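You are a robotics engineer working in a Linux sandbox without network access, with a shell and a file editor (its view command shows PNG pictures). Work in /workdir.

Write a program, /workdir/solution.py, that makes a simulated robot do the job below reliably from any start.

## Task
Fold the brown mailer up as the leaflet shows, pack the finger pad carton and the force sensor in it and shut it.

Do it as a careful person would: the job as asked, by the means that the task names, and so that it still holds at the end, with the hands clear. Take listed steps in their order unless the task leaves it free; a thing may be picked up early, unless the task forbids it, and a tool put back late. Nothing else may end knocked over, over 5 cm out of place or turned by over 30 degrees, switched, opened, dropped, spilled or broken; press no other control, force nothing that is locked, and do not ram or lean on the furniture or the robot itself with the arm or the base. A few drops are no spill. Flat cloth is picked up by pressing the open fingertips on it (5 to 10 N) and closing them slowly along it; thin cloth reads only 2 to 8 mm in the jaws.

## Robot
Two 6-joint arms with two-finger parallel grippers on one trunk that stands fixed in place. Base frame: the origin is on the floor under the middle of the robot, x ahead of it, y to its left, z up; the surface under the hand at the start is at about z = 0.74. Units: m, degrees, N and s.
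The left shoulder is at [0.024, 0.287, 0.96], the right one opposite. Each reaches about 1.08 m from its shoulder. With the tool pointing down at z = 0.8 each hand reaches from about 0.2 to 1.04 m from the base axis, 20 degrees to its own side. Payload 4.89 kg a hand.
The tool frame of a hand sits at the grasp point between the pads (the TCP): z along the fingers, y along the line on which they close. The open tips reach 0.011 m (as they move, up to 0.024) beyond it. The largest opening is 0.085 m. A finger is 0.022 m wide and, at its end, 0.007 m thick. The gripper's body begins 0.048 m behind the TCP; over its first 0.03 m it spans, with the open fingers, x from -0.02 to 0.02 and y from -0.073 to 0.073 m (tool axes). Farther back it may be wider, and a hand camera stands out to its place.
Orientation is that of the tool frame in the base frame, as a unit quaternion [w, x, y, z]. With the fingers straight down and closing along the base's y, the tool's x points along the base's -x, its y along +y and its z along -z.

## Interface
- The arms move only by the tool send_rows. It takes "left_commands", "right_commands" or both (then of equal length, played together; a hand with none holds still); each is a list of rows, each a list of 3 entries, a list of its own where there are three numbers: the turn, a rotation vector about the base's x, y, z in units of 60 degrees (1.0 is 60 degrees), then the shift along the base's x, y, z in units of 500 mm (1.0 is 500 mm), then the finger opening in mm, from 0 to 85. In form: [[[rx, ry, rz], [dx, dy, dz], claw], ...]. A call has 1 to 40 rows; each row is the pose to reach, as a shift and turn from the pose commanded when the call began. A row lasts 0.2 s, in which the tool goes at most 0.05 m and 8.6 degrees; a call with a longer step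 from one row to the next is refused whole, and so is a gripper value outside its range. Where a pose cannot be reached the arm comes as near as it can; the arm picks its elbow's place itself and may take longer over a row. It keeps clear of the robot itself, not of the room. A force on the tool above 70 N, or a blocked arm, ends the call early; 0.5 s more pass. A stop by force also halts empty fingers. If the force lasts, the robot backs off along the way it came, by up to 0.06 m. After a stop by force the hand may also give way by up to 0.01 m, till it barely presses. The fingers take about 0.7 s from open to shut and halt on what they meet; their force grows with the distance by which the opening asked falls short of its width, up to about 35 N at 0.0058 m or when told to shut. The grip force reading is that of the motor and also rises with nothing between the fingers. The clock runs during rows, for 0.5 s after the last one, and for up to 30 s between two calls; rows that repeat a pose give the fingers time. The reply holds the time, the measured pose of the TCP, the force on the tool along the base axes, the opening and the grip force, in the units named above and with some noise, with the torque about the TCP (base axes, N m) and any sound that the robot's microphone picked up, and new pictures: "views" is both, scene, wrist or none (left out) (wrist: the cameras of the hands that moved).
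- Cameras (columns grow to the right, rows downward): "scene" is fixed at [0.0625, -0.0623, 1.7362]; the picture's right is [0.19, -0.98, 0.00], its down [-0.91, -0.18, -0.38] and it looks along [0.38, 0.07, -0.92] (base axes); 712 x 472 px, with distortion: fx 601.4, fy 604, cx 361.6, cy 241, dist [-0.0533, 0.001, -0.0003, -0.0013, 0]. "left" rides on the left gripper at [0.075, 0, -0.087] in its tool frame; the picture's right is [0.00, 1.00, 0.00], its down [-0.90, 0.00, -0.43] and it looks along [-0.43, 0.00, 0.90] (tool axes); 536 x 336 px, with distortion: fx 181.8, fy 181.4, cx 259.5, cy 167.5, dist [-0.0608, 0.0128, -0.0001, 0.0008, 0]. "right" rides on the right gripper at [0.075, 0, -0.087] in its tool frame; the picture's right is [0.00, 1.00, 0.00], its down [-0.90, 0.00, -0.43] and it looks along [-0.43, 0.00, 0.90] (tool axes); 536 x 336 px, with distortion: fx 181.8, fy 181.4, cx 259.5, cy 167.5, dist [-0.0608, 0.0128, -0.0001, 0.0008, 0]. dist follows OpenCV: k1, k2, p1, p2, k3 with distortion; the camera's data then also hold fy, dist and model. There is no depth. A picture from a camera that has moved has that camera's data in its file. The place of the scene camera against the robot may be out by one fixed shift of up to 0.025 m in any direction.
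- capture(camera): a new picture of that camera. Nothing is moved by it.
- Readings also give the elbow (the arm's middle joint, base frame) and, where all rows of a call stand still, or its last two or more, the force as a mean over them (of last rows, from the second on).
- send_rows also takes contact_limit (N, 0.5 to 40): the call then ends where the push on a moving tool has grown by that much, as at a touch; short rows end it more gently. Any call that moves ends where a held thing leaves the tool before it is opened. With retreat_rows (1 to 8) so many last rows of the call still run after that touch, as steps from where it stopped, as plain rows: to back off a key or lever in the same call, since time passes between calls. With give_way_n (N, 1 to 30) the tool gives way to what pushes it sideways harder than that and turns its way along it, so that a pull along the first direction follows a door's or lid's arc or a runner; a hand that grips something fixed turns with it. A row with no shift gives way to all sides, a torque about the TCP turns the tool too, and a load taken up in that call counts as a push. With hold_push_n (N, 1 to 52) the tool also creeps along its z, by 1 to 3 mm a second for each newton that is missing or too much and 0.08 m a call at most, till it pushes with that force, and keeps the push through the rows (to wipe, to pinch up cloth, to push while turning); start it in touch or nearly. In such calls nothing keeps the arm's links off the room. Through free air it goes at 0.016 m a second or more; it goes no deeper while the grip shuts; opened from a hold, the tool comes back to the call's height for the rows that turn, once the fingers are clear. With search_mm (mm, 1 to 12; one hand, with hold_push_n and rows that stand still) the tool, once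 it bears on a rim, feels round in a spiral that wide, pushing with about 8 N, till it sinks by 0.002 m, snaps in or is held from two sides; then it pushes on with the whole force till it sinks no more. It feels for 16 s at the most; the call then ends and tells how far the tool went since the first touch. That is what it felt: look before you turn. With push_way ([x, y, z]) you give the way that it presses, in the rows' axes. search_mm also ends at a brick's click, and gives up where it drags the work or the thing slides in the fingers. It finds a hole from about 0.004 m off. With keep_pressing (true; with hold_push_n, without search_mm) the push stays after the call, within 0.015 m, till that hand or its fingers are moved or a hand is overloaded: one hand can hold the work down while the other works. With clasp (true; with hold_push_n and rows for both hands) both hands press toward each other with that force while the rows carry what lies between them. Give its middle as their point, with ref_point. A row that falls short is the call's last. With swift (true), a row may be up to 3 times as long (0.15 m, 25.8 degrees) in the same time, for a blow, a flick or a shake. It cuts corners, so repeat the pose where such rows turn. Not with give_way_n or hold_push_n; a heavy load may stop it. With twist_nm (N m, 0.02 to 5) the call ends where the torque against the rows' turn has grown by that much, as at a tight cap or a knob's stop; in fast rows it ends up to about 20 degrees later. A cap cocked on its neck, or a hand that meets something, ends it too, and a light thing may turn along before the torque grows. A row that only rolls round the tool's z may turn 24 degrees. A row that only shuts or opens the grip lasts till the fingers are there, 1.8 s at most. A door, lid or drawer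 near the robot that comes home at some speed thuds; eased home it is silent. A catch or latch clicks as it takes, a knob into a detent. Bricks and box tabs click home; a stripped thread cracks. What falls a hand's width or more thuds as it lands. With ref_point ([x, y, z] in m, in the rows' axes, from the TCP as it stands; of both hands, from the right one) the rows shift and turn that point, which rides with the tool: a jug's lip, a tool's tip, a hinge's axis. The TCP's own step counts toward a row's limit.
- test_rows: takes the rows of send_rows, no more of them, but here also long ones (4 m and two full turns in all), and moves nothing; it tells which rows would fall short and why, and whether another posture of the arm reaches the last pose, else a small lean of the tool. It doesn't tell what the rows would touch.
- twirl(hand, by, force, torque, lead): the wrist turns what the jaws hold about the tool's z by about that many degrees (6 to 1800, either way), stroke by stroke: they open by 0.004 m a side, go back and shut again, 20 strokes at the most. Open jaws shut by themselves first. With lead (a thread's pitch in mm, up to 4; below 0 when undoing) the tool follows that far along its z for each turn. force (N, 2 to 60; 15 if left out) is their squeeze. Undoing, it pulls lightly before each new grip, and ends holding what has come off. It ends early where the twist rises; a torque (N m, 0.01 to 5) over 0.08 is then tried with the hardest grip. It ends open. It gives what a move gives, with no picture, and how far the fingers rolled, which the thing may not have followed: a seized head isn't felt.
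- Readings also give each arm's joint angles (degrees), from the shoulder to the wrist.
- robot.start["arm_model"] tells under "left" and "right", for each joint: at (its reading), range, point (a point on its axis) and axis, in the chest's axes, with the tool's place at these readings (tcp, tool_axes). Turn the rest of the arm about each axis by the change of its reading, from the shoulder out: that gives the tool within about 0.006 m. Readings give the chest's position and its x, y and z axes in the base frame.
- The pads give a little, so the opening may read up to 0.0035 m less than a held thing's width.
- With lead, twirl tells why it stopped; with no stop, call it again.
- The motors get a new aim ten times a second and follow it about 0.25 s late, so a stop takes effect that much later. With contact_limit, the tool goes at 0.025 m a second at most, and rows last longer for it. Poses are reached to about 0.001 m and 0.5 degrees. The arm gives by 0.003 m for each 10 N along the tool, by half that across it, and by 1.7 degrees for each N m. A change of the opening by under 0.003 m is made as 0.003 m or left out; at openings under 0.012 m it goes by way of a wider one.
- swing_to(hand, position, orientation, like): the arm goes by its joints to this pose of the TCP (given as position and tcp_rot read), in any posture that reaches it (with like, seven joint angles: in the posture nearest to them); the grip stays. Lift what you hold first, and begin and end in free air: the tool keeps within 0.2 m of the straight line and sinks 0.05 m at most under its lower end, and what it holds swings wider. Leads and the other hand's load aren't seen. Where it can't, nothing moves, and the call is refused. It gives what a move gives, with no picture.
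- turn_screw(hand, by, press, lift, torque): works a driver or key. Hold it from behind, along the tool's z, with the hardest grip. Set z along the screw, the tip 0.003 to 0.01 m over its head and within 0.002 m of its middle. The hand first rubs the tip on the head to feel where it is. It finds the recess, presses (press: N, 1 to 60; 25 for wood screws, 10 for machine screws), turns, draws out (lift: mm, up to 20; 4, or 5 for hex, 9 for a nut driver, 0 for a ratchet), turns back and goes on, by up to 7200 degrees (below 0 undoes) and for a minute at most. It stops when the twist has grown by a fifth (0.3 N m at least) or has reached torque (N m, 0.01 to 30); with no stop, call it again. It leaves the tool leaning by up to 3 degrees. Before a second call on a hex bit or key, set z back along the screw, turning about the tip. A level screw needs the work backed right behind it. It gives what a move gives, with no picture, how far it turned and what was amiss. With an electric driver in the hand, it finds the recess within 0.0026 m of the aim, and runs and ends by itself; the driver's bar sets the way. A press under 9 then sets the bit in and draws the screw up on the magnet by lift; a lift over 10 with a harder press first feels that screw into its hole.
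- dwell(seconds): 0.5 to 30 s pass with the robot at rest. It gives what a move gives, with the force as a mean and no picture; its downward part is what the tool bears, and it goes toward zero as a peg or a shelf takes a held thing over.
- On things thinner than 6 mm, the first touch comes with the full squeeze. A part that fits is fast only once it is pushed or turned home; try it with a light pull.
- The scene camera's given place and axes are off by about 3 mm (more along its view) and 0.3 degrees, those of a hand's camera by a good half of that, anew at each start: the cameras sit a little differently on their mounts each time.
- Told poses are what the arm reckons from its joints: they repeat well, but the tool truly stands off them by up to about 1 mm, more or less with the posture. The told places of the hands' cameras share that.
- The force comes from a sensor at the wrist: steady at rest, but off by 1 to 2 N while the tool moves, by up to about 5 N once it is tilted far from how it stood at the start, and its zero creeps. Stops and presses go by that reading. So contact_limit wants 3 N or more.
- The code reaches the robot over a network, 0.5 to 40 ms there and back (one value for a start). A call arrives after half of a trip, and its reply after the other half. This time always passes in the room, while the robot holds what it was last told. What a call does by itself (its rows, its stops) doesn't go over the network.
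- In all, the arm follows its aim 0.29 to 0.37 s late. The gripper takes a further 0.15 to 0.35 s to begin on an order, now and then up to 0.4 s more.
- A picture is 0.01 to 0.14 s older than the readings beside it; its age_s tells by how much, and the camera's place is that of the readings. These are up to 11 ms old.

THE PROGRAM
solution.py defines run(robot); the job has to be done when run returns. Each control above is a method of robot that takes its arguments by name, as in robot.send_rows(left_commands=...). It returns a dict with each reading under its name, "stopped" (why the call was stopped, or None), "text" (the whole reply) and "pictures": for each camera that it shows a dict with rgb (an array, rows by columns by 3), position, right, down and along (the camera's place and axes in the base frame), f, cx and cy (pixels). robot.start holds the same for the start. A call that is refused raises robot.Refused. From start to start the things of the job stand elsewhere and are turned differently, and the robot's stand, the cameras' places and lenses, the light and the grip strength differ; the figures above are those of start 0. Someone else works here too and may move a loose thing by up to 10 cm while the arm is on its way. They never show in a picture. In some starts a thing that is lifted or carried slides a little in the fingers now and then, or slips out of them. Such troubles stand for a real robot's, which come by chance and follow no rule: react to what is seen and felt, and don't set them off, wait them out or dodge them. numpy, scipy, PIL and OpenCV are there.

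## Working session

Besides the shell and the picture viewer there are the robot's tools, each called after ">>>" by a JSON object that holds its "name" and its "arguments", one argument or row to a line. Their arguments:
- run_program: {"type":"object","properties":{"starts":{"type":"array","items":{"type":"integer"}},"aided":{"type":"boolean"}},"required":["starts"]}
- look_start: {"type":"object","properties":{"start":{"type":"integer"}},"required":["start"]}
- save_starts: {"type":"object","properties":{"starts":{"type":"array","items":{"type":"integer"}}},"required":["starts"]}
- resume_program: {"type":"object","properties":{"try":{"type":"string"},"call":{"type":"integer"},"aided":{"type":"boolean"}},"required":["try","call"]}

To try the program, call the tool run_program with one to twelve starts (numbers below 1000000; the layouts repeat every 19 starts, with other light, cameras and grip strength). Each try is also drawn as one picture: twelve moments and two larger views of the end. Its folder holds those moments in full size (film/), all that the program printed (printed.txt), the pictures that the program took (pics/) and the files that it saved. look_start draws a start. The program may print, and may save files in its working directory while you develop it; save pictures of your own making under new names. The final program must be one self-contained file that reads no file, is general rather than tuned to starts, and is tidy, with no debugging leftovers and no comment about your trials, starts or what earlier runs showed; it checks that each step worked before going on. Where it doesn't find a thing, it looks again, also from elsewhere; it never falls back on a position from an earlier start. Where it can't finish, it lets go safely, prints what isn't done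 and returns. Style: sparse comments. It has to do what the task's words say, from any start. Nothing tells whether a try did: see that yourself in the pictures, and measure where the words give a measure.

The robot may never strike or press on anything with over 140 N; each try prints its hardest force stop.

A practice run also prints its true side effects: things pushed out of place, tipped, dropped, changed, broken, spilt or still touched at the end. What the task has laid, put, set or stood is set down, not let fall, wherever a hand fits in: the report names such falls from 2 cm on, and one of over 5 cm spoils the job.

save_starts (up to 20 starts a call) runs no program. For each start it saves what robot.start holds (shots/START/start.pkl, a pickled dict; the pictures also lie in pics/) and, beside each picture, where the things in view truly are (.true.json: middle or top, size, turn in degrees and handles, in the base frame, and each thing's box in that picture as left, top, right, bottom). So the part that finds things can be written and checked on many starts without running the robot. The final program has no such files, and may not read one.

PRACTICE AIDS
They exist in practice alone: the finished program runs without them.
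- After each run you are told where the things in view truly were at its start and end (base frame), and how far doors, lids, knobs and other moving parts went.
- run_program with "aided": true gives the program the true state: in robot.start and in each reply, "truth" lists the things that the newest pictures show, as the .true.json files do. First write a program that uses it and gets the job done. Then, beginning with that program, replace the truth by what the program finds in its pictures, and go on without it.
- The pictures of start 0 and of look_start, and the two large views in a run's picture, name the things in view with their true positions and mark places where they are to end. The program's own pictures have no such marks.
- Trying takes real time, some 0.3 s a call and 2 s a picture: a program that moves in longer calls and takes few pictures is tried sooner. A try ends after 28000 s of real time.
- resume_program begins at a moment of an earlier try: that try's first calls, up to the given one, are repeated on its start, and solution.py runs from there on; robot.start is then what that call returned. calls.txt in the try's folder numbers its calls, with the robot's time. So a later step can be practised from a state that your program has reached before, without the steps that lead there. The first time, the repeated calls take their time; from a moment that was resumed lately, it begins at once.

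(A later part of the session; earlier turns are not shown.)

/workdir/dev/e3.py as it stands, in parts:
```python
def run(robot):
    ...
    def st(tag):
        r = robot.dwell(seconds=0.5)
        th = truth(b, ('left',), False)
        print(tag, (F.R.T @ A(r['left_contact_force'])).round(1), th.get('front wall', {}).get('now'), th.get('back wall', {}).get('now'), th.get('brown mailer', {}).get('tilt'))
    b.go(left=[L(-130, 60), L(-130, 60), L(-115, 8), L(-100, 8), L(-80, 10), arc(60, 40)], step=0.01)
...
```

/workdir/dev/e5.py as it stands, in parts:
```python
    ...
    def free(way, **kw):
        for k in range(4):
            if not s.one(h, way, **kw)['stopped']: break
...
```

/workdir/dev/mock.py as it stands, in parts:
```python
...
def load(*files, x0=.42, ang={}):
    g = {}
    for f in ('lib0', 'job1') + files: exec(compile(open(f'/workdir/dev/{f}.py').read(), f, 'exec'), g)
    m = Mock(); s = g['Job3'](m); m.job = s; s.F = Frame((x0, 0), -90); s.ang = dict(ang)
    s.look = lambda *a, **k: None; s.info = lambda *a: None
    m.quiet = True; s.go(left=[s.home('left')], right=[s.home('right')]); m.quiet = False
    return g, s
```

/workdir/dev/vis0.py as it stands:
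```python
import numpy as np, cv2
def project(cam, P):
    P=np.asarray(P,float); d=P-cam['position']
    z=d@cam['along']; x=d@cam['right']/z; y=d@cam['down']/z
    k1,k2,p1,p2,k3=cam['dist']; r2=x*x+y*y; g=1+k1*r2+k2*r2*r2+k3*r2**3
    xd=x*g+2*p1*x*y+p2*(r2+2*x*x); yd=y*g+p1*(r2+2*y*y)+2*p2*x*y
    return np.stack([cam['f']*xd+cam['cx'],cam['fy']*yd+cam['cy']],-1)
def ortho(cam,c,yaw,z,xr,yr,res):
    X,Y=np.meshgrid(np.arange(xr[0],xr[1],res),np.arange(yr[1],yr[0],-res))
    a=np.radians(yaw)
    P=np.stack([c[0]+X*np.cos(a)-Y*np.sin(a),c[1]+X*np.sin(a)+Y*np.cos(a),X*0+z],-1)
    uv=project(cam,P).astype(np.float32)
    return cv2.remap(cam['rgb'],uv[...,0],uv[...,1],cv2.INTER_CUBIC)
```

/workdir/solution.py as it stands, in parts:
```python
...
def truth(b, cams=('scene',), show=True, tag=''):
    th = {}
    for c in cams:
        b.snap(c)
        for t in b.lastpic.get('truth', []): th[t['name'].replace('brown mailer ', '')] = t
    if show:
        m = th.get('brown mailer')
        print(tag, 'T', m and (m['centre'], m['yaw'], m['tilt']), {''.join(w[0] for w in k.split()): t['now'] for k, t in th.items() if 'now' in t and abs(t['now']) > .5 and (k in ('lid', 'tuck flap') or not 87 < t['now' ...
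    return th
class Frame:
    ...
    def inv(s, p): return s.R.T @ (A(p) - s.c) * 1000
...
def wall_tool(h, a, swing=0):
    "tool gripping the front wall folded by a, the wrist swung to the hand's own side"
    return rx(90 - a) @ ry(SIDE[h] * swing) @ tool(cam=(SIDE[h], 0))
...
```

```bash
cd /workdir; cut -c1-300 runs/033_start7/printed.txt; cut -c1-300 runs/020_start7/printed.txt; cut -c1-300 runs/028_start7/printed.txt; ls runs/021_start7/pics | grep png | tr '\n' ' '; ls runs/019_start9/pics | grep png | tr '\n' ' '
```

```text
tuck ('r', [-35.0, 9.3, 153.4], [0.9, 2.2, 3.7], 0.0)
peak T ([0.412, -0.001, 0.742], -91.0, 0) {'llw': 1.5, 'tf': 92.8, 'l': 0.7, 'rlw': -3.8}
rest T ([0.414, -0.001, 0.742], -90.0, 0) {'tf': 45.7, 'rlw': -3.8}
pin ('r', [99.4, -7.4, 62.8], [1.3, -3.2, 24.1], 0.0)
 T ([0.414, -0.001, 0.741], -90.0, 0) {'rlw': -3.8}
wing ('l', [-53.3, 40.0, 106.3], [-2.4, -1.2, -1.7], 16.8)
peak T ([0.414, -0.001, 0.742], -90.0, 0) {'llw': 155.7, 'rlw': -3.8, 'l': -0.9, 'tf': 44.6}
rest T ([0.414, -0.001, 0.741], -90.0, 0) {'rlw': -3.8, 'tf': 44.6}
pin ('l', [-99.5, -8.2, 63.7], [-1.7, -5.3, 24.1], 0.0)
 T ([0.415, -0.001, 0.741], -90.0, 0) {'rlw': -3.8, 'tf': 44.6}
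wing ('r', [52.6, 40.7, 105.9], [4.5, 1.9, 2.0], 16.1)
peak T ([0.416, -0.001, 0.742], -90.0, 0) {'rlw': 157.4, 'l': -1.3, 'tf': 44.6}
rest T ([0.416, -0.001, 0.741], -90.0, 0) {'rlw': 92.4, 'tf': 44.6}
 T ([0.416, -0.001, 0.741], -90.0, 0) {'rlw': 92.4, 'tf': 44.6}
down T ([0.416, -0.002, 0.741], -90.0, 0) {'tf': 97.5, 'l': 4.1, 'rlw': 92.4}
wedge ('r', [-0.6, -7.4, 97.2], [0.7, 0.9, 6.6], 47.5)
48 T ([0.416, -0.002, 0.741], -90.0, 0) {'tf': 113.4, 'l': 41.2, 'rlw': 92.4}
STOP stopped in row 5 (right hand): the held thing left the tool; the comma
wedge ('r', [-0.7, -9.1, 92.8], [0.6, 2.4, 2.5], 46.8)
56 T ([0.416, -0.002, 0.741], -90.0, 0) {'tf': 114.5, 'l': 47.2, 'rlw': 92.4}
wedge ('r', [-0.6, -12.4, 87.0], [-0.8, -1.5, 9.6], 47.3)
64 T ([0.416, -0.002, 0.741], -90.0, 0) {'l': 56.5, 'tf': 112.7, 'rlw': 92.4}
wedge ('r', [-0.5, -16.1, 82.2], [-0.6, -0.4, 8.9], 47.5)
72 T ([0.416, -0.002, 0.741], -90.0, 0) {'l': 64.2, 'tf': 107.6, 'rlw': 92.4}
flat ('r', [0.1, -52.3, 70.1], [0.4, 2.4, 2.5], 45.1)
flat T ([0.415, -0.002, 0.741], -90.0, 0) {'tf': 93.5, 'l': 86.0, 'rlw': 92.3}
shut ('r', [0.2, -52.5, 63.9], [-0.0, 2.0, 2.7], 45.1)
pressed T ([0.415, -0.002, 0.741], -90.0, 0) {'tf': 88.8, 'l': 90.8, 'rlw': 92.3}
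shut ('r', [0.1, -51.2, 61.6], [1.4, 2.1, 10.1], 46.0)
pressed T ([0.415, -0.002, 0.741], -90.0, 0) {'tf': 88.1, 'l': 91.5, 'rlw': 92.3}
free T ([0.415, -0.002, 0.741], -90.0, 0) {'l': 91.5, 'tf': 88.1, 'rlw': 92.3}
later T ([0.415, -0.002, 0.741], -90.0, 0) {'l': 91.5, 'tf': 88.1, 'rlw': 92.3}
 T ([0.415, -0.002, 0.741], -90.0, 0) {'l': 91.5, 'tf': 88.1, 'rlw': 92.3}
 T ([0.472, 0.091, 0.741], -96.0, 0) {}
STOP stopped in row 5 (left hand): the force on the tool changed by as much
pinch ('l', [-218.6, 0.3, -0.6], [-0.7, -0.1, 0.9], 82.8)
forked ('l', [-219.1, -0.5, 13.8], [0.6, -1.6, 0.1], 82.8) ('r', [25.1, -76.0, 31.9], [-1.1, 1.2, 0.3], 5.6)
rest T ([0.417, 0.0, 0.742], -90.0, 0) {'fw': 51.5, 'rwt': 0.8, 'riw': 0.9}
rest T ([0.416, 0.0, 0.742], -90.0, 0) {'fw': 81.0, 'rfe': -1.2, 'lfe': -1.2, 'rwt': 0.8, 'riw': 0.8}
 T ([0.416, 0.0, 0.742], -90.0, 0) {'fw': 81.0, 'rfe': -1.2, 'lfe': -1.2, 'rwt': 0.8, 'riw': 0.8}
tilted T ([0.417, 0.0, 0.75], -90.0, 7) {'fw': 52.5, 'rfe': -1.2, 'lfe': -1.2, 'rwt': 0.8, 'riw': 0.8}
bar T ([0.417, 0.0, 0.75], -90.0, 7) {'fw': 52.6, 'rfe': -1.2, 'lfe': -1.2, 'rwt': 0.8}
lowered T ([0.417, 0.0, 0.747], -90.0, 7) {'fw': 80.8, 'rfe': -1.2, 'lfe': -1.2, 'bw': 0.6, 'rwt': 0.8}
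press [35.3  0.4  3.7] [ 2.2 -1.3 14.4]
40 ('l', [-55.0, 200.0, 98.1], [-2.1, 1.1, -2.6], 0.0) ('r', [35.5, 0.7, 3.7], [4.1, 0.7, 18.6], 0.0)
 T ([0.417, -0.001, 0.741], -91.0, 0) {'fw': 80.7, 'tf': 2.0, 'bw': 32.7, 'rfe': -1.2, 'l': 10.5, 'rwt': 0.8, 'lfe': -1.2}
65 ('l', [-54.9, 138.8, 156.7], [-1.9, 1.3, -2.1], 0.0) ('r', [35.4, 0.7, 3.7], [3.8, 0.3, 18.4], 0.0)
 T ([0.417, -0.001, 0.741], -91.0, 0) {'fw': 80.7, 'bw': 59.5, 'tf': 2.6, 'rfe': -1.2, 'l': 9.3, 'rwt': 0.8, 'lfe': -1.2, 'riw': 0.8}
90 ('l', [-54.6, 54.8, 181.5], [-1.3, 1.0, -1.8], 0.0) ('r', [35.4, 0.7, 3.7], [3.8, 0.2, 19.1], 0.0)
 T ([0.417, -0.001, 0.741], -91.0, 0) {'fw': 80.7, 'bw': 86.9, 'tf': 2.6, 'rfe': -1.1, 'l': 7.9, 'rwt': 0.8, 'lfe': -1.1}
SHORT right 0.0075
phase1 T ([0.417, 0.0, 0.742], -91.0, 0) {'riw': 0.8, 'rwt': 0.8, 'rfe': -1.1, 'tf': 1.4, 'l': 1.0, 'fw': 80.7}
SHORT right 0.006
press [184.7  -0.3   1.5] [ 1.5 -2.4 21.6]
STOP stopped in row 30 (right hand): the force on the tool passed its limit
SHORT left 0.0113
140 ('l', [0.7, -5.2, 66.3], [-0.7, 11.2, 19.8], 0.0) ('r', [185.4, 0.8, 2.3], [-0.3, -0.8, 4.5], 70.3)
peak T ([0.286, -0.083, 0.742], -66.0, 0) {'rbe': -6.1, 'tf': -127.3, 'l': -2.4, 'rwt': 0.6, 'rlw': -59.1, 'bw': 73.7, 'rfe': -0.9, 'fw': 78.8}
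rest T ([0.287, -0.083, 0.742], -66.0, 0) {'rwt': 0.6, 'rlw': -32.4, 'rbe': -1.4, 'rfe': -0.9, 'l': -2.0, 'bw': 42.3, 'fw': 78.8, 'tf': -72.1}
lidhold ('l', [-69.5, 46.9, 77.9], [-1.2, -0.7, -1.9], 2.9)
held T ([0.414, -0.002, 0.742], -90.0, 0) {'lwt': 90.9, 'lbe': 89.4, 'liw': 88.4, 'low': 89.5, 'bw': 89.5, 'tf': -1.1, 'fw': 89.2, 'rwt': 90.3, 'rbe': 89.4, 'riw': 89.0}
tuck ('r', [-35.0, 28.6, 119.7], [1.0, -2.5, 2.9], 0.0)
peak T ([0.416, -0.002, 0.741], -89.0, 0) {'llw': -0.7, 'tf': 168.6, 'lwt': 90.9, 'lbe': 89.4, 'liw': 88.4, 'low': 89.6, 'bw': 90.1, 'fw': 89.4, 'rlw': -3.8, 'rwt': 90.3, 'riw': 89.0, 'lfe': 89.4}
rest T ([0.415, -0.002, 0.742], -90.0, 0) {'lwt': 90.9, 'liw': 88.5, 'low': 89.6, 'lfe': 89.4, 'bw': 90.1, 'tf': 99.6, 'rlw': -3.8, 'fw': 89.4, 'rwt': 90.3, 'row': 89.6, 'riw': 89.0}
 T ([0.415, -0.002, 0.742], -90.0, 0) {'lwt': 90.9, 'liw': 88.5, 'low': 89.6, 'bw': 90.1, 'tf': 99.6, 'rlw': -3.8, 'fw': 89.4, 'rwt': 90.3, 'row': 89.6, 'riw': 89.0}
pin ('r', [99.4, -24.5, 63.9], [1.0, -0.4, 6.8], 0.0)
 T ([0.414, -0.001, 0.741], -90.0, 0) {'rwt': 90.3, 'rfe': 89.5, 'row': 90.0, 'riw': 89.0, 'rlw': -3.8, 'lwt': 90.9, 'fw': 89.4, 'tf': 99.6, 'low': 89.6, 'liw': 88.5}
wing ('l', [-51.2, 41.9, 106.1], [-1.9, -0.5, -1.7], 13.2)
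peak T ([0.388, 0.002, 0.741], -74.0, 0) {'rwt': 90.4, 'rfe': 89.4, 'row': 89.6, 'riw': 89.0, 'l': 1.7, 'llw': 1.9, 'rlw': -3.8, 'tf': 99.4, 'bw': 91.0, 'lwt': 90.9, 'fw': 89.5, 'liw': 88.5, 'low': 89.6}
rest T ([0.386, 0.002, 0.741], -73.0, 0) {'rwt': 90.4, 'row': 89.6, 'riw': 89.0, 'llw': 1.5, 'rlw': -3.8, 'fw': 89.5, 'tf': 99.4, 'l': 1.6, 'lwt': 90.9, 'bw': 91.0, 'low': 89.6, 'liw': 88.5}
pin ('l', [-99.5, -24.9, 65.3], [-2.0, -0.7, 4.4], 0.0)
 T ([0.393, 0.001, 0.741], -77.0, 0) {'llw': 84.8, 'lwt': 90.8, 'low': 89.6, 'liw': 88.5, 'l': 1.5, 'tf': 99.4, 'bw': 90.8, 'fw': 89.5, 'rlw': -3.8, 'rwt': 90.3, 'row': 89.6, 'riw': 89.0}
wing ('r', [52.5, 42.3, 105.9], [4.3, 2.0, 2.2], 13.2)
peak T ([0.37, 0.001, 0.741], -91.0, 0) {'llw': 81.8, 'lwt': 90.8, 'low': 89.6, 'liw': 88.5, 'rlw': 1.9, 'l': 3.9, 'tf': 99.3, 'rwt': 90.3, 'bw': 91.2, 'riw': 89.0, 'row': 89.6, 'fw': 89.5}
rest T ([0.369, 0.001, 0.741], -92.0, 0) {'llw': 82.0, 'lwt': 90.8, 'low': 89.6, 'rlw': 1.6, 'l': 4.3, 'tf': 99.3, 'bw': 91.2, 'rwt': 90.3, 'fw': 89.6, 'row': 89.6, 'riw': 89.0}
SHORT right 0.0072
wedge ('r', [1.5, -5.3, 101.3], [7.9, 3.9, 15.1], 59.5)
48 T ([0.366, 0.001, 0.741], -92.0, 0) {'tf': 120.5, 'llw': 82.9, 'l': -0.9, 'lwt': 90.9, 'low': 89.9, 'bw': 91.2, 'rlw': 1.6, 'rwt': 90.3, 'fw': 89.6, 'riw': 89.1, 'row': 89.6}
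SHORT right 0.0094
wedge ('r', [-0.7, -9.2, 96.0], [0.9, 3.9, 18.2], 58.0)
56 T ([0.366, 0.001, 0.741], -92.0, 0) {'tf': 124.2, 'llw': 81.5, 'l': 7.5, 'lwt': 90.9, 'low': 89.8, 'bw': 91.2, 'rwt': 90.3, 'rlw': 1.6, 'fw': 89.6, 'riw': 89.1, 'row': 89.6, 'liw': 88.5}
SHORT right 0.0044
wedge ('r', [1.2, -13.2, 82.3], [3.6, 4.2, 8.2], 37.6)
64 T ([0.358, 0.002, 0.741], -96.0, 0) {'l': 22.0, 'tf': 152.4, 'llw': 82.5, 'lwt': 91.1, 'low': 89.5, 'liw': 88.3, 'bw': 91.2, 'rwt': 90.3, 'fw': 89.6, 'rlw': 1.5, 'riw': 89.1, 'row': 89.6}
STOP stopped in row 2 (right hand): the force on the tool changed by as muc
heel ('r', [1.3, -23.8, 89.5], [-0.1, 0.2, 4.0], 85.2)
82 T ([0.358, 0.002, 0.741], -97.0, 0) {'l': 25.0, 'llw': 83.4, 'tf': 120.3, 'lwt': 95.0, 'low': 89.6, 'liw': 85.4, 'bw': 91.2, 'fw': 89.6, 'rwt': 90.3, 'rlw': 1.5, 'riw': 89.1, 'row': 89.6}
shut ('r', [1.3, -22.9, 89.5], [-1.4, -0.7, 7.6], 85.2)
pressed T ([0.358, 0.002, 0.741], -97.0, 0) {'l': 24.9, 'llw': 83.3, 'tf': 120.7, 'lwt': 94.9, 'low': 89.6, 'bw': 91.2, 'fw': 89.6, 'rwt': 90.3, 'rlw': 1.5, 'riw': 89.1, 'row': 89.6}
free T ([0.359, 0.001, 0.741], -96.0, 0) {'tf': 76.3, 'llw': 81.5, 'lwt': 94.9, 'low': 89.6, 'l': 7.5, 'rlw': 1.5, 'bw': 90.9, 'rwt': 90.3, 'fw': 89.6, 'riw': 89.1, 'row': 89.6}
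later T ([0.359, 0.001, 0.741], -96.0, 0) {'tf': 76.3, 'llw': 81.5, 'lwt': 94.9, 'low': 89.6, 'l': 7.6, 'rlw': 1.5, 'bw': 90.9, 'rwt': 90.3, 'fw': 89.6, 'riw': 89.1, 'row': 89.6}
 T ([0.357, -0.009, 0.741], -93.0, 0) {'tf': 80.4, 'l': 7.5, 'llw': 48.2, 'rlw': 1.5, 'lwt': 93.8, 'rwt': 90.2, 'bw': 90.6, 'fw': 89.6, 'low': 89.6, 'row': 89.6, 'riw': 89.1}
029_right.png 030_scene.png 031_right.png 053_scene.png 054_left.png 055_right.png 060_scene.png 061_left.png 062_right.png 070_left.png 073_left.png 078_left.png 082_left.png 088_scene.png 089_left.png 090_right.png 098_right.png 101_right.png 106_right.png 109_right.png 111_scene.png 112_left.png 113_right.png 000_left.png 000_right.png 000_scene.png 001_scene.png 020_scene.png 021_right.png 027_scene.png 028_right.png 030_scene.png 031_right.png 037_scene.png 038_right.png 040_scene.png 041_right.png 
```

```bash
cd /workdir; cat > /tmp/t1.py <<'E'
import pickle,sys,json,numpy as np,cv2
sys.path.insert(0,'dev')
from vis0 import *
tiles=[]
for i in range(19):
    s=pickle.load(open(f'shots/{i}/start.pkl','rb'))
    T={}
    for c in ('left','right','scene'):
        for t in json.load(open(f'shots/{i}/pics/000_{c}.true.json'))['things']: T[t['name']]=t
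    row=[]
    for c in ('scene','left','right'):
        p=s['pictures'][c]; p={k:(np.array(v) if isinstance(v,(list,tuple)) else v) for k,v in p.items()}
        im=p['rgb'].astype(float); m=im.min(2); w=np.median(im[m>np.percentile(m,70)],0)
        u=project(p,T['brown mailer']['centre']).astype(int)
        card=im[u[1],u[0]] if 0<=u[0]<im.shape[1] and 0<=u[1]<im.shape[0] else np.ones(3)
        row.append(f"{c[0]} {im.shape[1]} f{p['f']:.0f} w{w.astype(int)} c{np.round(card/w,2)}")
    print(i,*row)
    col=[]
    for n,cs in (('force sensor',('scene','left')),('finger pad carton',('scene','right'))):
        for c in cs:
            p=s['pictures'][c]; p={k:(np.array(v) if isinstance(v,(list,tuple)) else v) for k,v in p.items()}
            col.append(ortho(p,T[n]['centre'],-90,.758,(-.06,.0599),(-.06,.0599),.00075)[:160,:160])
    tiles.append(np.vstack(col))
tiles.append(tiles[0]*0)
cv2.imwrite('v/a.png',np.vstack([np.hstack(tiles[:10]),np.hstack(tiles[10:])])[...,::-1])
E
python3 /tmp/t1.py
```

```text
0 s 712 f601 w[196 201 193] c[0.89 0.76 0.59] l 536 f182 w[179 178 166] c[0.87 0.74 0.55] r 536 f182 w[191 196 186] c[0.01 0.01 0.01]
1 s 712 f468 w[174 172 169] c[0.83 0.69 0.53] l 536 f182 w[176 171 164] c[0.88 0.74 0.57] r 536 f182 w[166 159 151] c[0.84 0.7  0.53]
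2 s 712 f601 w[184 182 176] c[0.86 0.73 0.55] l 536 f182 w[144 147 144] c[0.94 0.8  0.61] r 536 f182 w[177 176 169] c[0.85 0.72 0.53]
3 s 712 f568 w[165 162 154] c[0.82 0.69 0.54] l 536 f182 w[154 154 152] c[0.92 0.77 0.59] r 536 f182 w[179 175 169] c[0.83 0.68 0.53]
4 s 712 f527 w[153 156 152] c[0.85 0.71 0.55] l 536 f182 w[141 138 130] c[0.91 0.76 0.58] r 536 f182 w[146 146 139] c[0.89 0.74 0.57]
5 s 712 f442 w[217 227 227] c[0.86 0.73 0.57] l 536 f182 w[181 182 177] c[0.88 0.75 0.58] r 536 f182 w[213 215 209] c[0.85 0.73 0.56]
6 s 712 f508 w[175 170 164] c[0.86 0.71 0.55] l 536 f182 w[157 152 146] c[0.89 0.74 0.56] r 536 f182 w[178 171 164] c[0.81 0.67 0.52]
7 s 712 f522 w[148 150 144] c[0.79 0.67 0.51] l 536 f182 w[146 147 144] c[0.9  0.76 0.58] r 536 f182 w[164 168 163] c[0.79 0.66 0.5 ]
8 s 712 f558 w[152 145 138] c[0.88 0.73 0.56] l 536 f182 w[117 122 116] c[0.91 0.79 0.61] r 536 f182 w[166 166 165] c[0.92 0.77 0.59]
9 s 712 f545 w[167 163 154] c[0.89 0.74 0.57] l 536 f182 w[174 165 152] c[0.9  0.76 0.58] r 536 f182 w[192 181 169] c[0.85 0.71 0.54]
10 s 712 f485 w[181 178 169] c[0.86 0.73 0.56] l 536 f182 w[172 170 159] c[0.9  0.75 0.58] r 536 f182 w[188 182 174] c[0.8  0.68 0.52]
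11 s 712 f364 w[148 141 133] c[0.84 0.68 0.52] l 536 f182 w[177 177 172] c[0.87 0.72 0.55] r 536 f182 w[164 172 167] c[0.82 0.69 0.53]
12 s 712 f462 w[162 168 163] c[0.79 0.66 0.51] l 536 f182 w[169 182 185] c[0.79 0.67 0.51] r 536 f182 w[201 213 206] c[0.8  0.67 0.52]
13 s 712 f441 w[167 149 132] c[0.9  0.74 0.55] l 536 f182 w[173 163 150] c[0.88 0.74 0.56] r 536 f182 w[170 165 155] c[0.85 0.7  0.53]
14 s 712 f516 w[170 165 160] c[0.88 0.73 0.56] l 536 f182 w[165 155 145] c[0.9  0.75 0.58] r 536 f182 w[169 168 161] c[0.87 0.73 0.57]
15 s 712 f411 w[140 137 134] c[0.83 0.69 0.52] l 536 f182 w[153 151 150] c[0.85 0.72 0.56] r 536 f182 w[171 178 180] c[0.73 0.61 0.46]
16 s 712 f516 w[163 164 157] c[0.83 0.7  0.54] l 536 f182 w[191 187 179] c[0.93 0.78 0.61] r 536 f182 w[171 166 157] c[0.01 0.01 0.01]
17 s 712 f428 w[183 183 179] c[0.89 0.75 0.57] l 536 f182 w[161 161 157] c[0.86 0.73 0.55] r 536 f182 w[189 183 179] c[0.83 0.7  0.54]
18 s 712 f409 w[209 202 191] c[0.88 0.75 0.57] l 536 f182 w[196 194 188] c[0.91 0.78 0.6 ] r 536 f182 w[208 200 190] c[0.84 0.71 0.54]
```

View /workdir/v/a.png

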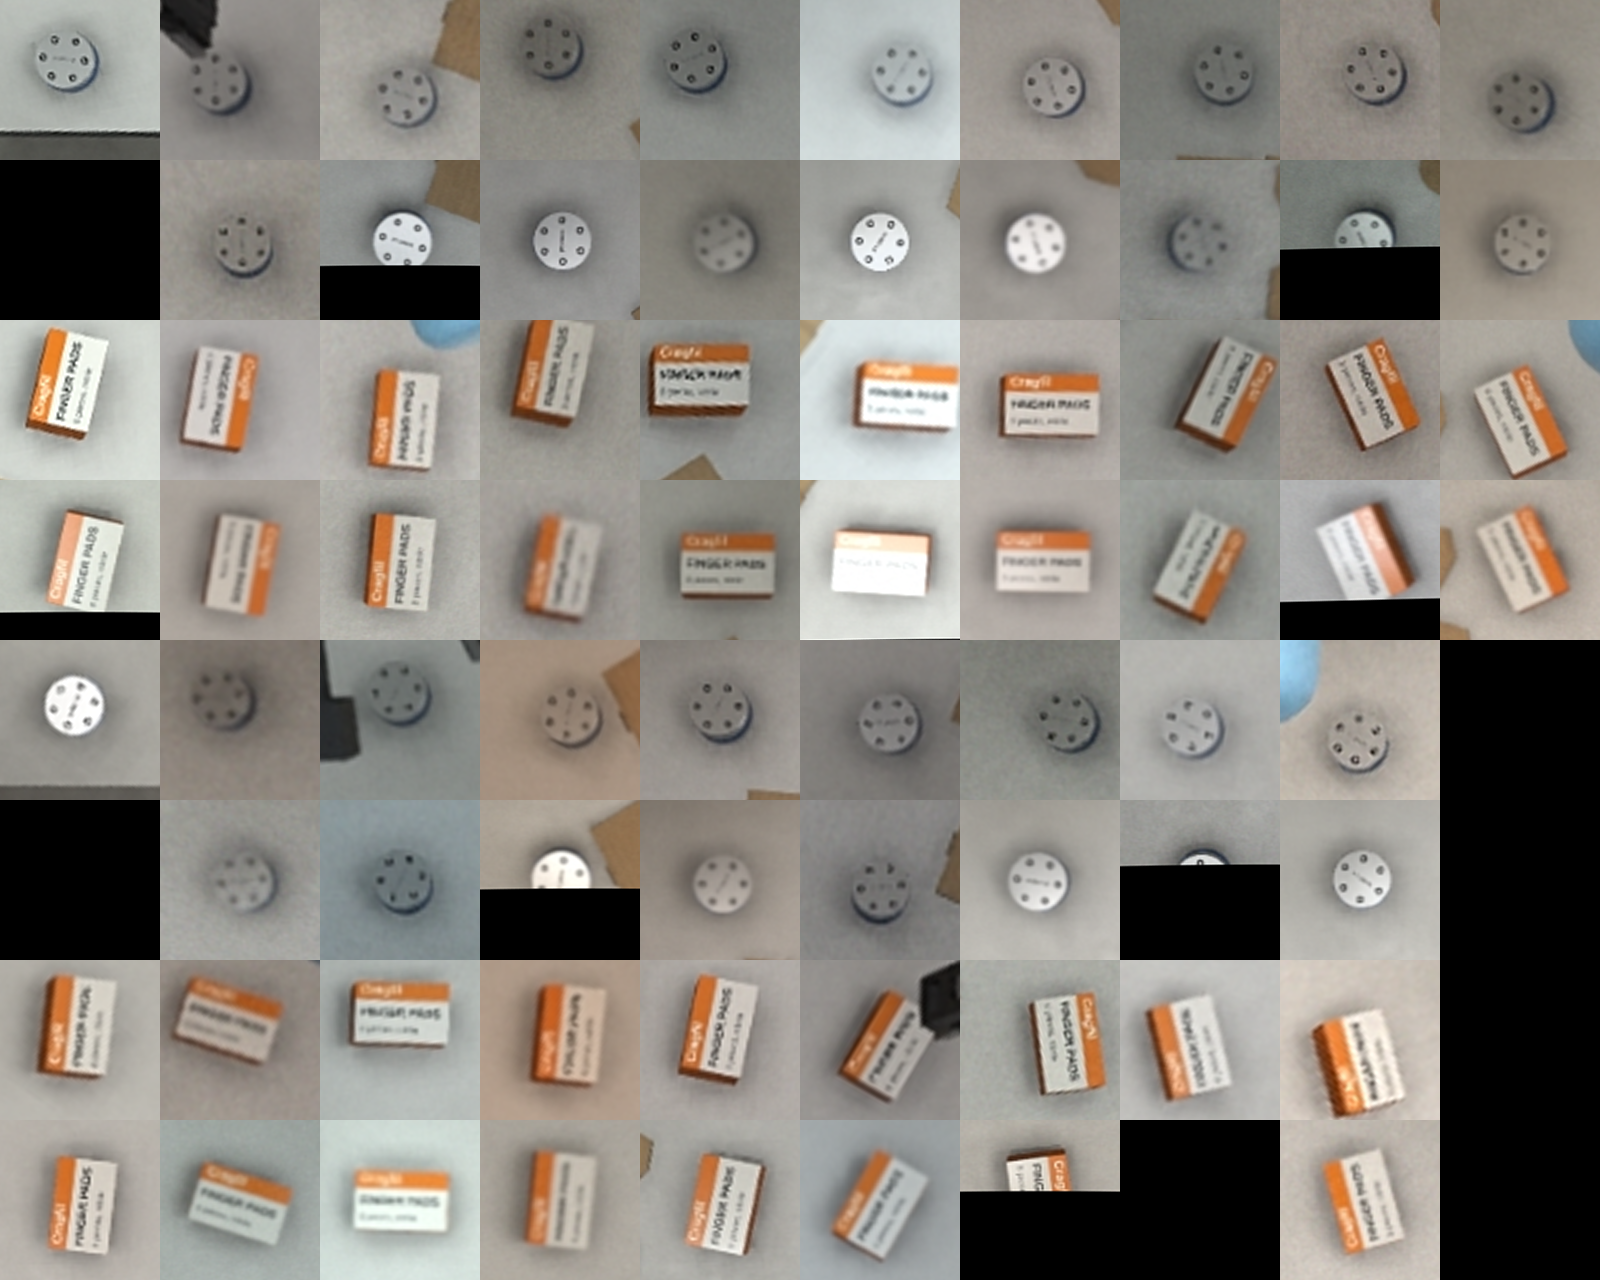

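```bash
mkdir -p /workdir/src; cd /workdir
cat > src/a_head.py <<'E'
"""Folds the brown mailer, packs the carton and the force sensor, and shuts the lid.

Lengths are in mm and angles in degrees. The mailer's frame has X along its long
side, Y toward its lid and z up from the table.
"""
import cv2
import numpy as np
from scipy.spatial.transform import Rotation

TABLE = 740.
X, Y, Z = np.eye(3)
HANDS = ('left', 'right')
SIDE = {'left': -1, 'right': 1}
OTHER = {'left': 'right', 'right': 'left'}


class Stuck(Exception):
    """A step could not be done."""


def vec(*values):
    return np.array(values, float)


def sin(a):
    return np.sin(np.radians(a))


def cos(a):
    return np.cos(np.radians(a))


def wrap(a, period=360):
    return (a + period / 2) % period - period / 2


def spin(rotvec):
    return cv2.Rodrigues(np.radians(np.asarray(rotvec, float)))[0]


def turn(axis, a):
    return spin(np.asarray(axis, float) * a / np.linalg.norm(axis))


def rotvec(R):
    return np.degrees(Rotation.from_matrix(R).as_rotvec())


E
cat > src/b_model.py <<'E'
# ---------------------------------------------------------------- the mailer

HALF_CARD = 1.5
WALL_Y = 46.4
WALL_X = 93.3
LID_Z = 64.4
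LID_DEPTH = 89.8


def make_panels():
    """name -> (parent, point on the crease, axis of the crease, outline when flat)"""
    def rect(x0, x1, y0, y1):
        return np.array([(x0, y0), (x1, y0), (x1, y1), (x0, y1)])

    ear = np.array([(89.7, 49), (130, 49), (134, 53), (134, 92), (106, 107), (89.7, 107)])
    wing = np.array([(82, 111), (95, 113), (110, 122), (125, 137), (136.5, 150), (136.5, 173), (82, 192)])
    tuck = np.array([(-78, 199.1), (78, 199.1), (78, 236), (72, 250), (58, 255.5),
                     (-58, 255.5), (-72, 250), (-78, 236)])
    inner = np.array([(163.1, -44), (225, -41), (225, 41), (163.1, 44)])
    panels = {
        'base': (None, None, None, rect(-WALL_X, WALL_X, -WALL_Y, WALL_Y)),
        'front wall': ('base', -WALL_Y * Y, -X, rect(-90, 90, -109.6, -WALL_Y)),
        'back wall': ('base', WALL_Y * Y, X, rect(-90, 90, WALL_Y, 109.3)),
        'lid': ('back wall', 109.3 * Y, X, rect(-82.5, 82.5, 109.3, 199.1)),
        'tuck': ('lid', 199.1 * Y, X, tuck),
    }
    for side, g in SIDE.items():
        for name, parent, x, outline in (
                ('front ear', 'front wall', 89.7, ear * (1, -1)),
                ('back ear', 'back wall', 89.7, ear),
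                ('wing', 'lid', 82, wing),
                ('outer wall', 'base', WALL_X, rect(WALL_X, 156.3, -48, 48)),
                ('wall top', side + ' outer wall', 156.3, rect(156.3, 163.1, -44, 44)),
                ('inner wall', side + ' wall top', 163.1, inner)):
            panels[f'{side} {name}'] = (parent, g * x * X, -g * Y, outline * (g, 1))
    return panels


def along_outline(outline, spacing):
    """Points along a polygon, with the direction of the edge at each."""
    points, ways = [], []
    for a, b in zip(outline, np.roll(outline, -1, 0)):
        length = np.linalg.norm(b - a)
        n = max(1, int(length / spacing))
        points += [(*(a + (b - a) * (k + .5) / n), 0) for k in range(n)]
        ways += [(*((b - a) / length), 0)] * n
    return np.array(points), np.array(ways)


PANELS = make_panels()
RIMS = {name: along_outline(panel[3], 5) for name, panel in PANELS.items()}
SLABS = {name: np.array([(x, y, z) for x, y in panel[3] for z in (-HALF_CARD, HALF_CARD)])
         for name, panel in PANELS.items()}
RIM_POINTS, RIM_WAYS = (np.vstack(part) for part in zip(*RIMS.values()))
RIM_PANEL = np.concatenate([[k] * len(rim[0]) for k, rim in enumerate(RIMS.values())])


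def place(shape):
    """Axes and origin of each panel; shape holds x, y, yaw and the angles of the creases."""
    R = turn(Z, shape['yaw']) @ spin((shape.get('roll', 0), shape.get('pitch', 0), 0))
    placed = {'base': (R, vec(shape['x'], shape['y'], TABLE + HALF_CARD + shape.get('z', 0)))}
    for name, (parent, pivot, axis, _) in PANELS.items():
        if parent:
            R, t = placed[parent]
            fold = spin(axis * shape.get(name, 0))
            placed[name] = (R @ fold, t + R @ (pivot - fold @ pivot))
    return placed


def to_world(placed, panel, points):
    """World places of points given on the flat blank, each on the panel with that index."""
    R, t = (np.array(part) for part in zip(*placed.values()))
    return np.einsum('nij,nj->ni', R[panel], points) + t[panel]


def footprint(x, y, yaw):
    return RIM_POINTS[:, :2] @ turn(Z, yaw)[:2, :2].T + (x, y)


E
cat > src/c_see.py <<'E'
# ---------------------------------------------------------------- seeing

class View:
    """An undistorted picture, white-balanced on the table, and its camera.

    fix is the camera's mounting error (a turn and a shift in its own axes), shared by all its views.
    """

    def __init__(self, picture, fix):
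        self.fix = fix
        self.told_axes = Rotation.from_matrix([picture[k] for k in ('right', 'down', 'along')]).as_matrix()
        self.told_eye = vec(*picture['position']) * 1000
        self.focal = vec(picture['f'], picture.get('fy', picture['f']))
        self.centre = vec(picture['cx'], picture['cy'])
        K = np.array([[self.focal[0], 0, self.centre[0]], [0, self.focal[1], self.centre[1]], [0, 0, 1]])
        rgb = np.asarray(picture['rgb'])[..., :3].astype(np.float32)
        palest = rgb.min(2)
        white = np.median(rgb[palest >= np.percentile(palest, 70)], 0)
        grid = cv2.initUndistortRectifyMap(K, vec(*picture.get('dist', [0] * 5)), None, K,
                                           rgb.shape[1::-1], cv2.CV_32FC1)
        self.rgb = np.maximum(cv2.remap(rgb / np.maximum(white, 1), *grid, cv2.INTER_CUBIC), 0)
        r, g, b = np.moveaxis(cv2.GaussianBlur(self.rgb, (0, 0), .7) + .03, 2, 0)
        warmth = np.log(r / b)
        self.brown = np.clip(warmth / .36, 0, 1) * (r > .14)
        self.pale = ((np.abs(warmth) < .2) & (g > .5)).astype(np.float32)
        self.vote = (self.brown > .6) - self.pale
        self.blue = np.ascontiguousarray(self.rgb[..., 2])

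    def camera(self):
        return spin(self.fix[:3]) @ self.told_axes, self.told_eye + self.fix[3:] @ self.told_axes

    def project(self, points):
        axes, eye = self.camera()
        p = (points - eye) @ axes.T
        return p[..., :2] / np.maximum(p[..., 2:], 5) * self.focal + self.centre

    def shows(self, pixels, margin=6):
        return ((pixels > margin) & (pixels < vec(*self.blue.shape[::-1]) - margin)).all(-1)

    def plan(self, image, corner, size, z, step):
        """The image on a level plane at z over the table: rows go along x, columns along y."""
        x, y = np.meshgrid(*(c + step * np.arange(int(n / step)) for c, n in zip(corner, size)), indexing='ij')
        return sample(image, self.project(np.stack([x, y, np.full_like(x, TABLE + z)], -1)))

    def cover(self, placed):
        mask = np.zeros(self.blue.shape, np.uint8)
        for name, (R, t) in placed.items():
            corners = np.clip(self.project(SLABS[name] @ R.T + t), -4000, 4000)
            cv2.fillConvexPoly(mask, cv2.convexHull(np.round(corners * 8).astype(np.int32)), 1, shift=3)
        return mask

    def outline(self, placed, reach):
        """Matches the mailer's expected outline with card-to-table edges within reach pixels.

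        Gives the panel, the point on it, the edge's normal and the pixel of each match,
        and how many points of the outline should have been seen.
        """
        faces = [self.project(to_world(placed, RIM_PANEL, RIM_POINTS + z * Z)) for z in (HALF_CARD, -HALF_CARD)]
        way = self.project(to_world(placed, RIM_PANEL, RIM_POINTS + RIM_WAYS + HALF_CARD * Z)) - faces[0]
        normal = way[:, ::-1] * (1, -1) / (np.linalg.norm(way, axis=1, keepdims=True) + 1e-9)
        mask = self.cover(placed).astype(np.float32)
        middle = (faces[0] + faces[1]) / 2
        sides = sample(mask, middle[:, None] + normal[:, None] * vec(-5, -3, 3, 5)[:, None]) @ vec(1, 1, -1, -1)
        normal *= np.where(sides < 0, -1, 1)[:, None]
        upper = ((faces[0] - faces[1]) * normal).sum(1) > 0
        pixel = np.where(upper[:, None], *faces)
        around = sample(mask, pixel[:, None] + normal[:, None] * vec(-1.5, 1.5, 3)[:, None])
        k = np.nonzero(self.shows(pixel) & (around[:, 0] > .9) & (around[:, 1:].max(1) < .3))[0]
        if not len(k):
            return k, RIM_POINTS[k], normal[k], pixel[k], 0
        pixel, normal = pixel[k], normal[k]

        def profile(image, offsets):
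            return sample(image, pixel[:, None] + normal[:, None] * offsets[..., None])

        d = np.arange(-reach, reach + .1, .5)
        inside = np.maximum(profile(self.brown, d - 2), profile(self.brown, d - 4))
        outside = profile(self.pale, d + 3)
        rise = profile(self.blue, d + .75) - profile(self.blue, d - .75)
        score = rise * (inside > .6) * (outside > .5) / (1 + (d / reach) ** 2)
        best = score.argmax(1)
        near = d[best][:, None] + vec(-.5, 0, .5)
        a, b, c = (profile(self.blue, near + .75) - profile(self.blue, near - .75)).T
        found = (score.max(1) > .04) & (b >= a) & (b >= c)
        offset = d[best] + .25 * (a - c) / np.minimum(a - 2 * b + c, -1e-6)
        points = RIM_POINTS[k] + np.where(upper[k], HALF_CARD, -HALF_CARD)[:, None] * Z
        plain = (profile(self.vote, vec(-3, 3)) != 0).all(1)
        return (RIM_PANEL[k][found], points[found], normal[found], (pixel + normal * offset[:, None])[found],
                int((plain | found).sum()))


def sample(image, pixels):
    return cv2.remap(image, np.clip(pixels, -9, 9999).astype(np.float32), None, cv2.INTER_LINEAR)


def fit(views, shape, free, cameras=(), reaches=(12, 8, 5, 3, 2, 2)):
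    """Fits the outline in all views.

    free maps entries of shape to how far they may be expected to differ; cameras pairs a fix, which is
    changed in place, with the same for its six entries. Gives the shape, the share of the outline
    that agrees with it, and the doubt left in each free entry.
    """
    shape = dict(shape)
    slots = [(shape, key, shape.setdefault(key, 0), spread) for key, spread in free.items()]
    slots += [(fix, k, 0, spread[k]) for fix, spread in cameras for k in range(6)]
    spread = vec(*(slot[3] for slot in slots))
    for reach in reaches:
        matches = [view.outline(place(shape), reach) for view in views]

        def misses():
            placed = place(shape)
            return np.concatenate([((view.project(to_world(placed, panel, points)) - pixel) * normal).sum(1)
                                   for view, (panel, points, normal, pixel, _) in zip(views, matches)])

        miss = misses()
        slopes = []
        for holder, key, _, _ in slots:
            holder[key] += .01
            slopes.append((misses() - miss) / .01)
            holder[key] -= .01
        J = np.array(slopes).T
        drift = vec(*(holder[key] - start for holder, key, start, _ in slots))
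        step = np.zeros(len(slots))
        for scale in np.geomspace(reach / 2, max(.4, reach / 8), 6):
            weight = 1 / (1 + ((miss + J @ step) / scale) ** 2) ** 2
            H = J.T @ (J * weight[:, None]) + np.diag(spread ** -2.)
            step = -np.linalg.solve(H, J.T @ (weight * miss) + drift / spread ** 2)
        for (holder, key, _, _), change in zip(slots, step):
            holder[key] += change
    agree = (np.abs(miss + J @ step) < 1).sum() / max(40, sum(match[4] for match in matches))
    return shape, agree, dict(zip(free, np.sqrt(np.diag(np.linalg.inv(H)))))


def overlap(views, shape):
    """Card less table, in pixels, under the mailer's expected image."""
    placed = place(shape)
    return sum(cv2.mean(view.vote * view.cover(placed))[0] * view.vote.size for view in views)


def scan(views, shape, key, values):
    """The shape with the value of key that overlaps the card best."""
    return max(({**shape, key: float(value)} for value in values), key=lambda trial: overlap(views, trial))


def find_blank(views):
    """Searches the whole table for the flat blank; gives its shape and how well it matches."""
    corner, size, step = vec(-100, -850), (1300, 1700), 6
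    votes = np.clip(sum(view.plan(view.vote, corner, size, 3, step) for view in views), -1, 1)
    half = 46
    best = (-1, None)
    for yaw in range(-180, 180, 5):
        mask = np.zeros((2 * half + 1,) * 2, np.uint8)
        for panel in PANELS.values():
            cells = panel[3] @ turn(Z, yaw)[:2, :2].T / step + half
            cv2.fillPoly(mask, [np.round(cells[:, ::-1] * 8).astype(np.int32)], 1, shift=3)
        template = 2. * mask - cv2.dilate(mask, np.ones((7, 7), np.uint8))
        score = cv2.matchTemplate(votes, template.astype(np.float32), cv2.TM_CCORR) / np.abs(template).sum()
        _, top, _, (column, row) = cv2.minMaxLoc(score)
        if top > best[0]:
            x, y = corner + (vec(row, column) + half) * step
            best = (top, {'x': x, 'y': y, 'yaw': float(yaw)})
    return best[1], best[0]


def find_edge(view, shape):
    """x of the table's near edge: the last clear step from dark to pale before the mailer's middle."""
    corner, step = vec(130, shape['y'] - 450), 3
    size = (shape['x'] - 130, 900)
    level = np.log(view.plan(view.rgb[..., 1], corner, size, 0, step) + .05)
    rise = (level[4:] - level[:-4]) * view.plan(view.pale, corner, size, 0, step)[4:]
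    rise = np.clip(rise, 0, .3)
    columns = np.arange(rise.shape[1])
    best = (.06, None)
    for slope in np.arange(-.16, .17, .02):
        rows = np.arange(len(rise))[:, None] + np.round(slope * (columns + corner[1] / step)).astype(int)
        inside = (rows >= 0) & (rows < len(rise))
        score = (rise[np.clip(rows, 0, len(rise) - 1), columns] * inside).mean(1)
        if score.max() > best[0]:
            best = (score.max(), corner[0] + (score.argmax() + 2) * step)
    return best[1]


E
cat > dev/vt.py <<'E'
import pickle, sys, json, glob, time, numpy as np, cv2
np.set_printoptions(precision=2, suppress=True, linewidth=170)
for f in sorted(glob.glob('/workdir/src/[a-d]_*.py')): exec(compile(open(f).read(), f, 'exec'))
def pic(path):
    p = json.load(open(path + '.json')); p['rgb'] = cv2.imread(path + '.png')[..., ::-1]; return p
def shot(i):
    s = pickle.load(open(f'/workdir/shots/{i}/start.pkl', 'rb')); T = {}
    for c in ('left', 'right', 'scene'):
        for t in json.load(open(f'/workdir/shots/{i}/pics/000_{c}.true.json'))['things']: T[t['name']] = t
    return s, T
def true_pose(T):
    m = T['brown mailer']; P, Q = [(0, 0)], [m['centre'][:2]]
    pv = {'front wall': (0, -46.4), 'back wall': (0, 46.4), 'left outer wall': (-93.3, 0), 'right outer wall': (93.3, 0), 'lid': (0, 109.3), 'tuck flap': (0, 199.1), 'left wall top': (-156.3, 0), 'right wall top': (156.3, 0), 'left inner wall': (-163.1, 0), 'right inner wall': (163.1, 0)}
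    for k, t in T.items():
        n = k.replace('brown mailer ', '')
        if n in pv and t['pivot'][2] < .7425: P.append(pv[n]); Q.append(t['pivot'][:2])
    P = np.array(P, float); Q = np.array(Q) * 1000; a, b = P - P.mean(0), Q - Q.mean(0)
    yaw = np.degrees(np.arctan2((a[:, 0] * b[:, 1] - a[:, 1] * b[:, 0]).sum(), (a * b).sum())) if len(P) > 1 else m['yaw']
    yaw = m['yaw'] + np.clip(wrap(yaw - m['yaw']), -.5, .5)
    c = Q.mean(0) - turn(Z, yaw)[:2, :2] @ P.mean(0)
    return dict(x=c[0], y=c[1], yaw=yaw)
def draw(v, shape, k=2, reach=3, crop=True):
    im = cv2.resize(np.clip(v.rgb[..., ::-1] * 190, 0, 255).astype(np.uint8), None, fx=k, fy=k, interpolation=cv2.INTER_CUBIC)
    pl = place(shape); allp = []
    for n, (R, t) in pl.items():
        q = v.project(np.c_[PANELS[n][3], np.zeros(len(PANELS[n][3]))] @ R.T + t); allp.append(q)
        cv2.polylines(im, [np.round(((np.clip(q, -2000, 2000) + .5) * k - .5) * 16).astype(np.int32)], True, (255, 200, 0), 1, cv2.LINE_AA, 4)
    panel, pts, nr, px, n = v.outline(pl, reach)
    m = ((v.project(to_world(pl, panel, pts)) - px) * nr).sum(1)
    for p, e in zip(px, m): cv2.circle(im, tuple(np.round(((p + .5) * k - .5) * 16).astype(int).tolist()), 20, (0, 255, 0) if abs(e) < .5 else (0, 255, 255) if abs(e) < 1 else (0, 0, 255), -1, cv2.LINE_AA, 4)
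    return im
def sheet(ims, cols, out='/workdir/v/a.png', W=None):
    W = W or min(1700 // cols, max(i.shape[1] for i in ims)); ims = [cv2.resize(i, (W, int(i.shape[0] * W / i.shape[1])), interpolation=cv2.INTER_AREA) for i in ims]
    H = max(i.shape[0] for i in ims); S = np.zeros((-(-len(ims) // cols) * H, cols * W, 3), np.uint8)
    for k, i in enumerate(ims): S[k // cols * H:k // cols * H + i.shape[0], k % cols * W:(k % cols + 1) * W] = i
    cv2.imwrite(out, S)
E
cat > /tmp/t2.py <<'E'
exec(open('/workdir/dev/vt.py').read())
for i in range(19):
    s,T=shot(i); t0=time.time(); tp=true_pose(T)
    fix={c:np.zeros(6) for c in ('scene','left','right')}
    V={c:View(s['pictures'][c],fix[c]) for c in fix}
    sh,q=find_blank([V['scene']]); t1=time.time()
    sh,a,d=fit([V['scene']],sh,dict(x=30,y=30,yaw=5))
    e=find_edge(V['scene'],sh)
    err=lambda sh:np.array([sh['x']-tp['x'],sh['y']-tp['y'],wrap(sh['yaw']-tp['yaw'])])
    e1=err(sh)
    s2,a2,d2=fit([V['left'],V['right']],sh,dict(x=30,y=30,yaw=5),reaches=(20,12,8,5,3,2))
    print(i,round(q,2),round(a,2),e1,e,'wrist',round(a2,2),err(s2),round(t1-t0,2),round(time.time()-t1,2))
    if i==6: sheet([draw(V['scene'],sh),draw(V['left'],s2),draw(V['right'],s2)],2)
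E
python3 /tmp/t2.py
```

```text
0 0.9 0.68 [15.16 10.78 -0.18] 229.0 wrist 0.52 [-1.64 -2.    0.1 ] 0.39 0.18
1 0.9 0.7 [ 0.62 16.18  0.15] 265.0 wrist 0.55 [-1.9  -0.54 -0.21] 0.35 0.07
2 0.91 0.85 [-12.04  -3.16  -0.19] 253.0 wrist 0.77 [-1.45 -2.06  0.13] 0.15 0.06
3 0.91 0.57 [25.01  6.96 -0.19] 340.0 wrist 0.37 [-1.38 -0.48 -0.16] 0.14 0.07
4 0.92 0.58 [15.32 15.52  0.09] 280.0 wrist 0.61 [-2.   -2.78 -0.12] 0.14 0.07
5 0.94 0.5 [  5.37 -19.58  -0.16] 268.0 wrist 0.75 [-3.68  1.25 -0.35] 0.14 0.07
6 0.91 0.83 [-3.7  -8.69  0.22] 313.0 wrist 0.35 [-0.3  -1.95 -0.5 ] 0.14 0.07
7 0.91 0.62 [  5.19 -19.04  -0.04] 274.0 wrist 0.53 [-1.9  -2.01  0.04] 0.2 0.08
8 0.91 0.62 [  6.75 -10.49   0.09] 322.0 wrist 0.41 [-1.79 -1.45 -0.13] 0.15 0.06
9 0.89 0.6 [-16.     1.26  -0.11] 304.0 wrist 0.35 [-0.15 -0.87  0.32] 0.15 0.07
10 0.91 0.61 [10.82  2.29 -0.06] 280.0 wrist 0.47 [-4.46 -4.27 -0.16] 0.14 0.06
11 0.93 0.64 [17.27 11.04 -0.03] 280.0 wrist 0.44 [-1.12 -4.73 -0.18] 0.14 0.07
12 0.89 0.59 [21.08  0.45  0.01] 385.0 wrist 0.39 [-0.99  0.81 -0.53] 0.14 0.07
13 0.89 0.71 [ 5.65 -7.44  0.01] 319.0 wrist 0.51 [-1.23 -1.77  0.05] 0.15 0.07
14 0.87 0.83 [ 9.78  0.62 -0.01] 232.0 wrist 0.58 [-3.79 -2.45 -0.2 ] 0.14 0.06
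15 0.89 0.82 [-2.61 -6.94 -0.23] 316.0 wrist 0.57 [-2.47  1.08  0.01] 0.15 0.09
16 0.89 0.59 [ -0.67 -19.56  -0.2 ] 262.0 wrist 0.6 [-1.51 -0.13  0.48] 0.17 0.06
17 0.91 0.9 [-4.18  7.04 -0.06] 259.0 wrist 0.5 [-4.59 -0.39  0.31] 0.15 0.06
18 0.93 0.65 [-15.03   0.9   -0.09] 349.0 wrist 0.57 [ 0.52 -1.61 -0.05] 0.15 0.07
```

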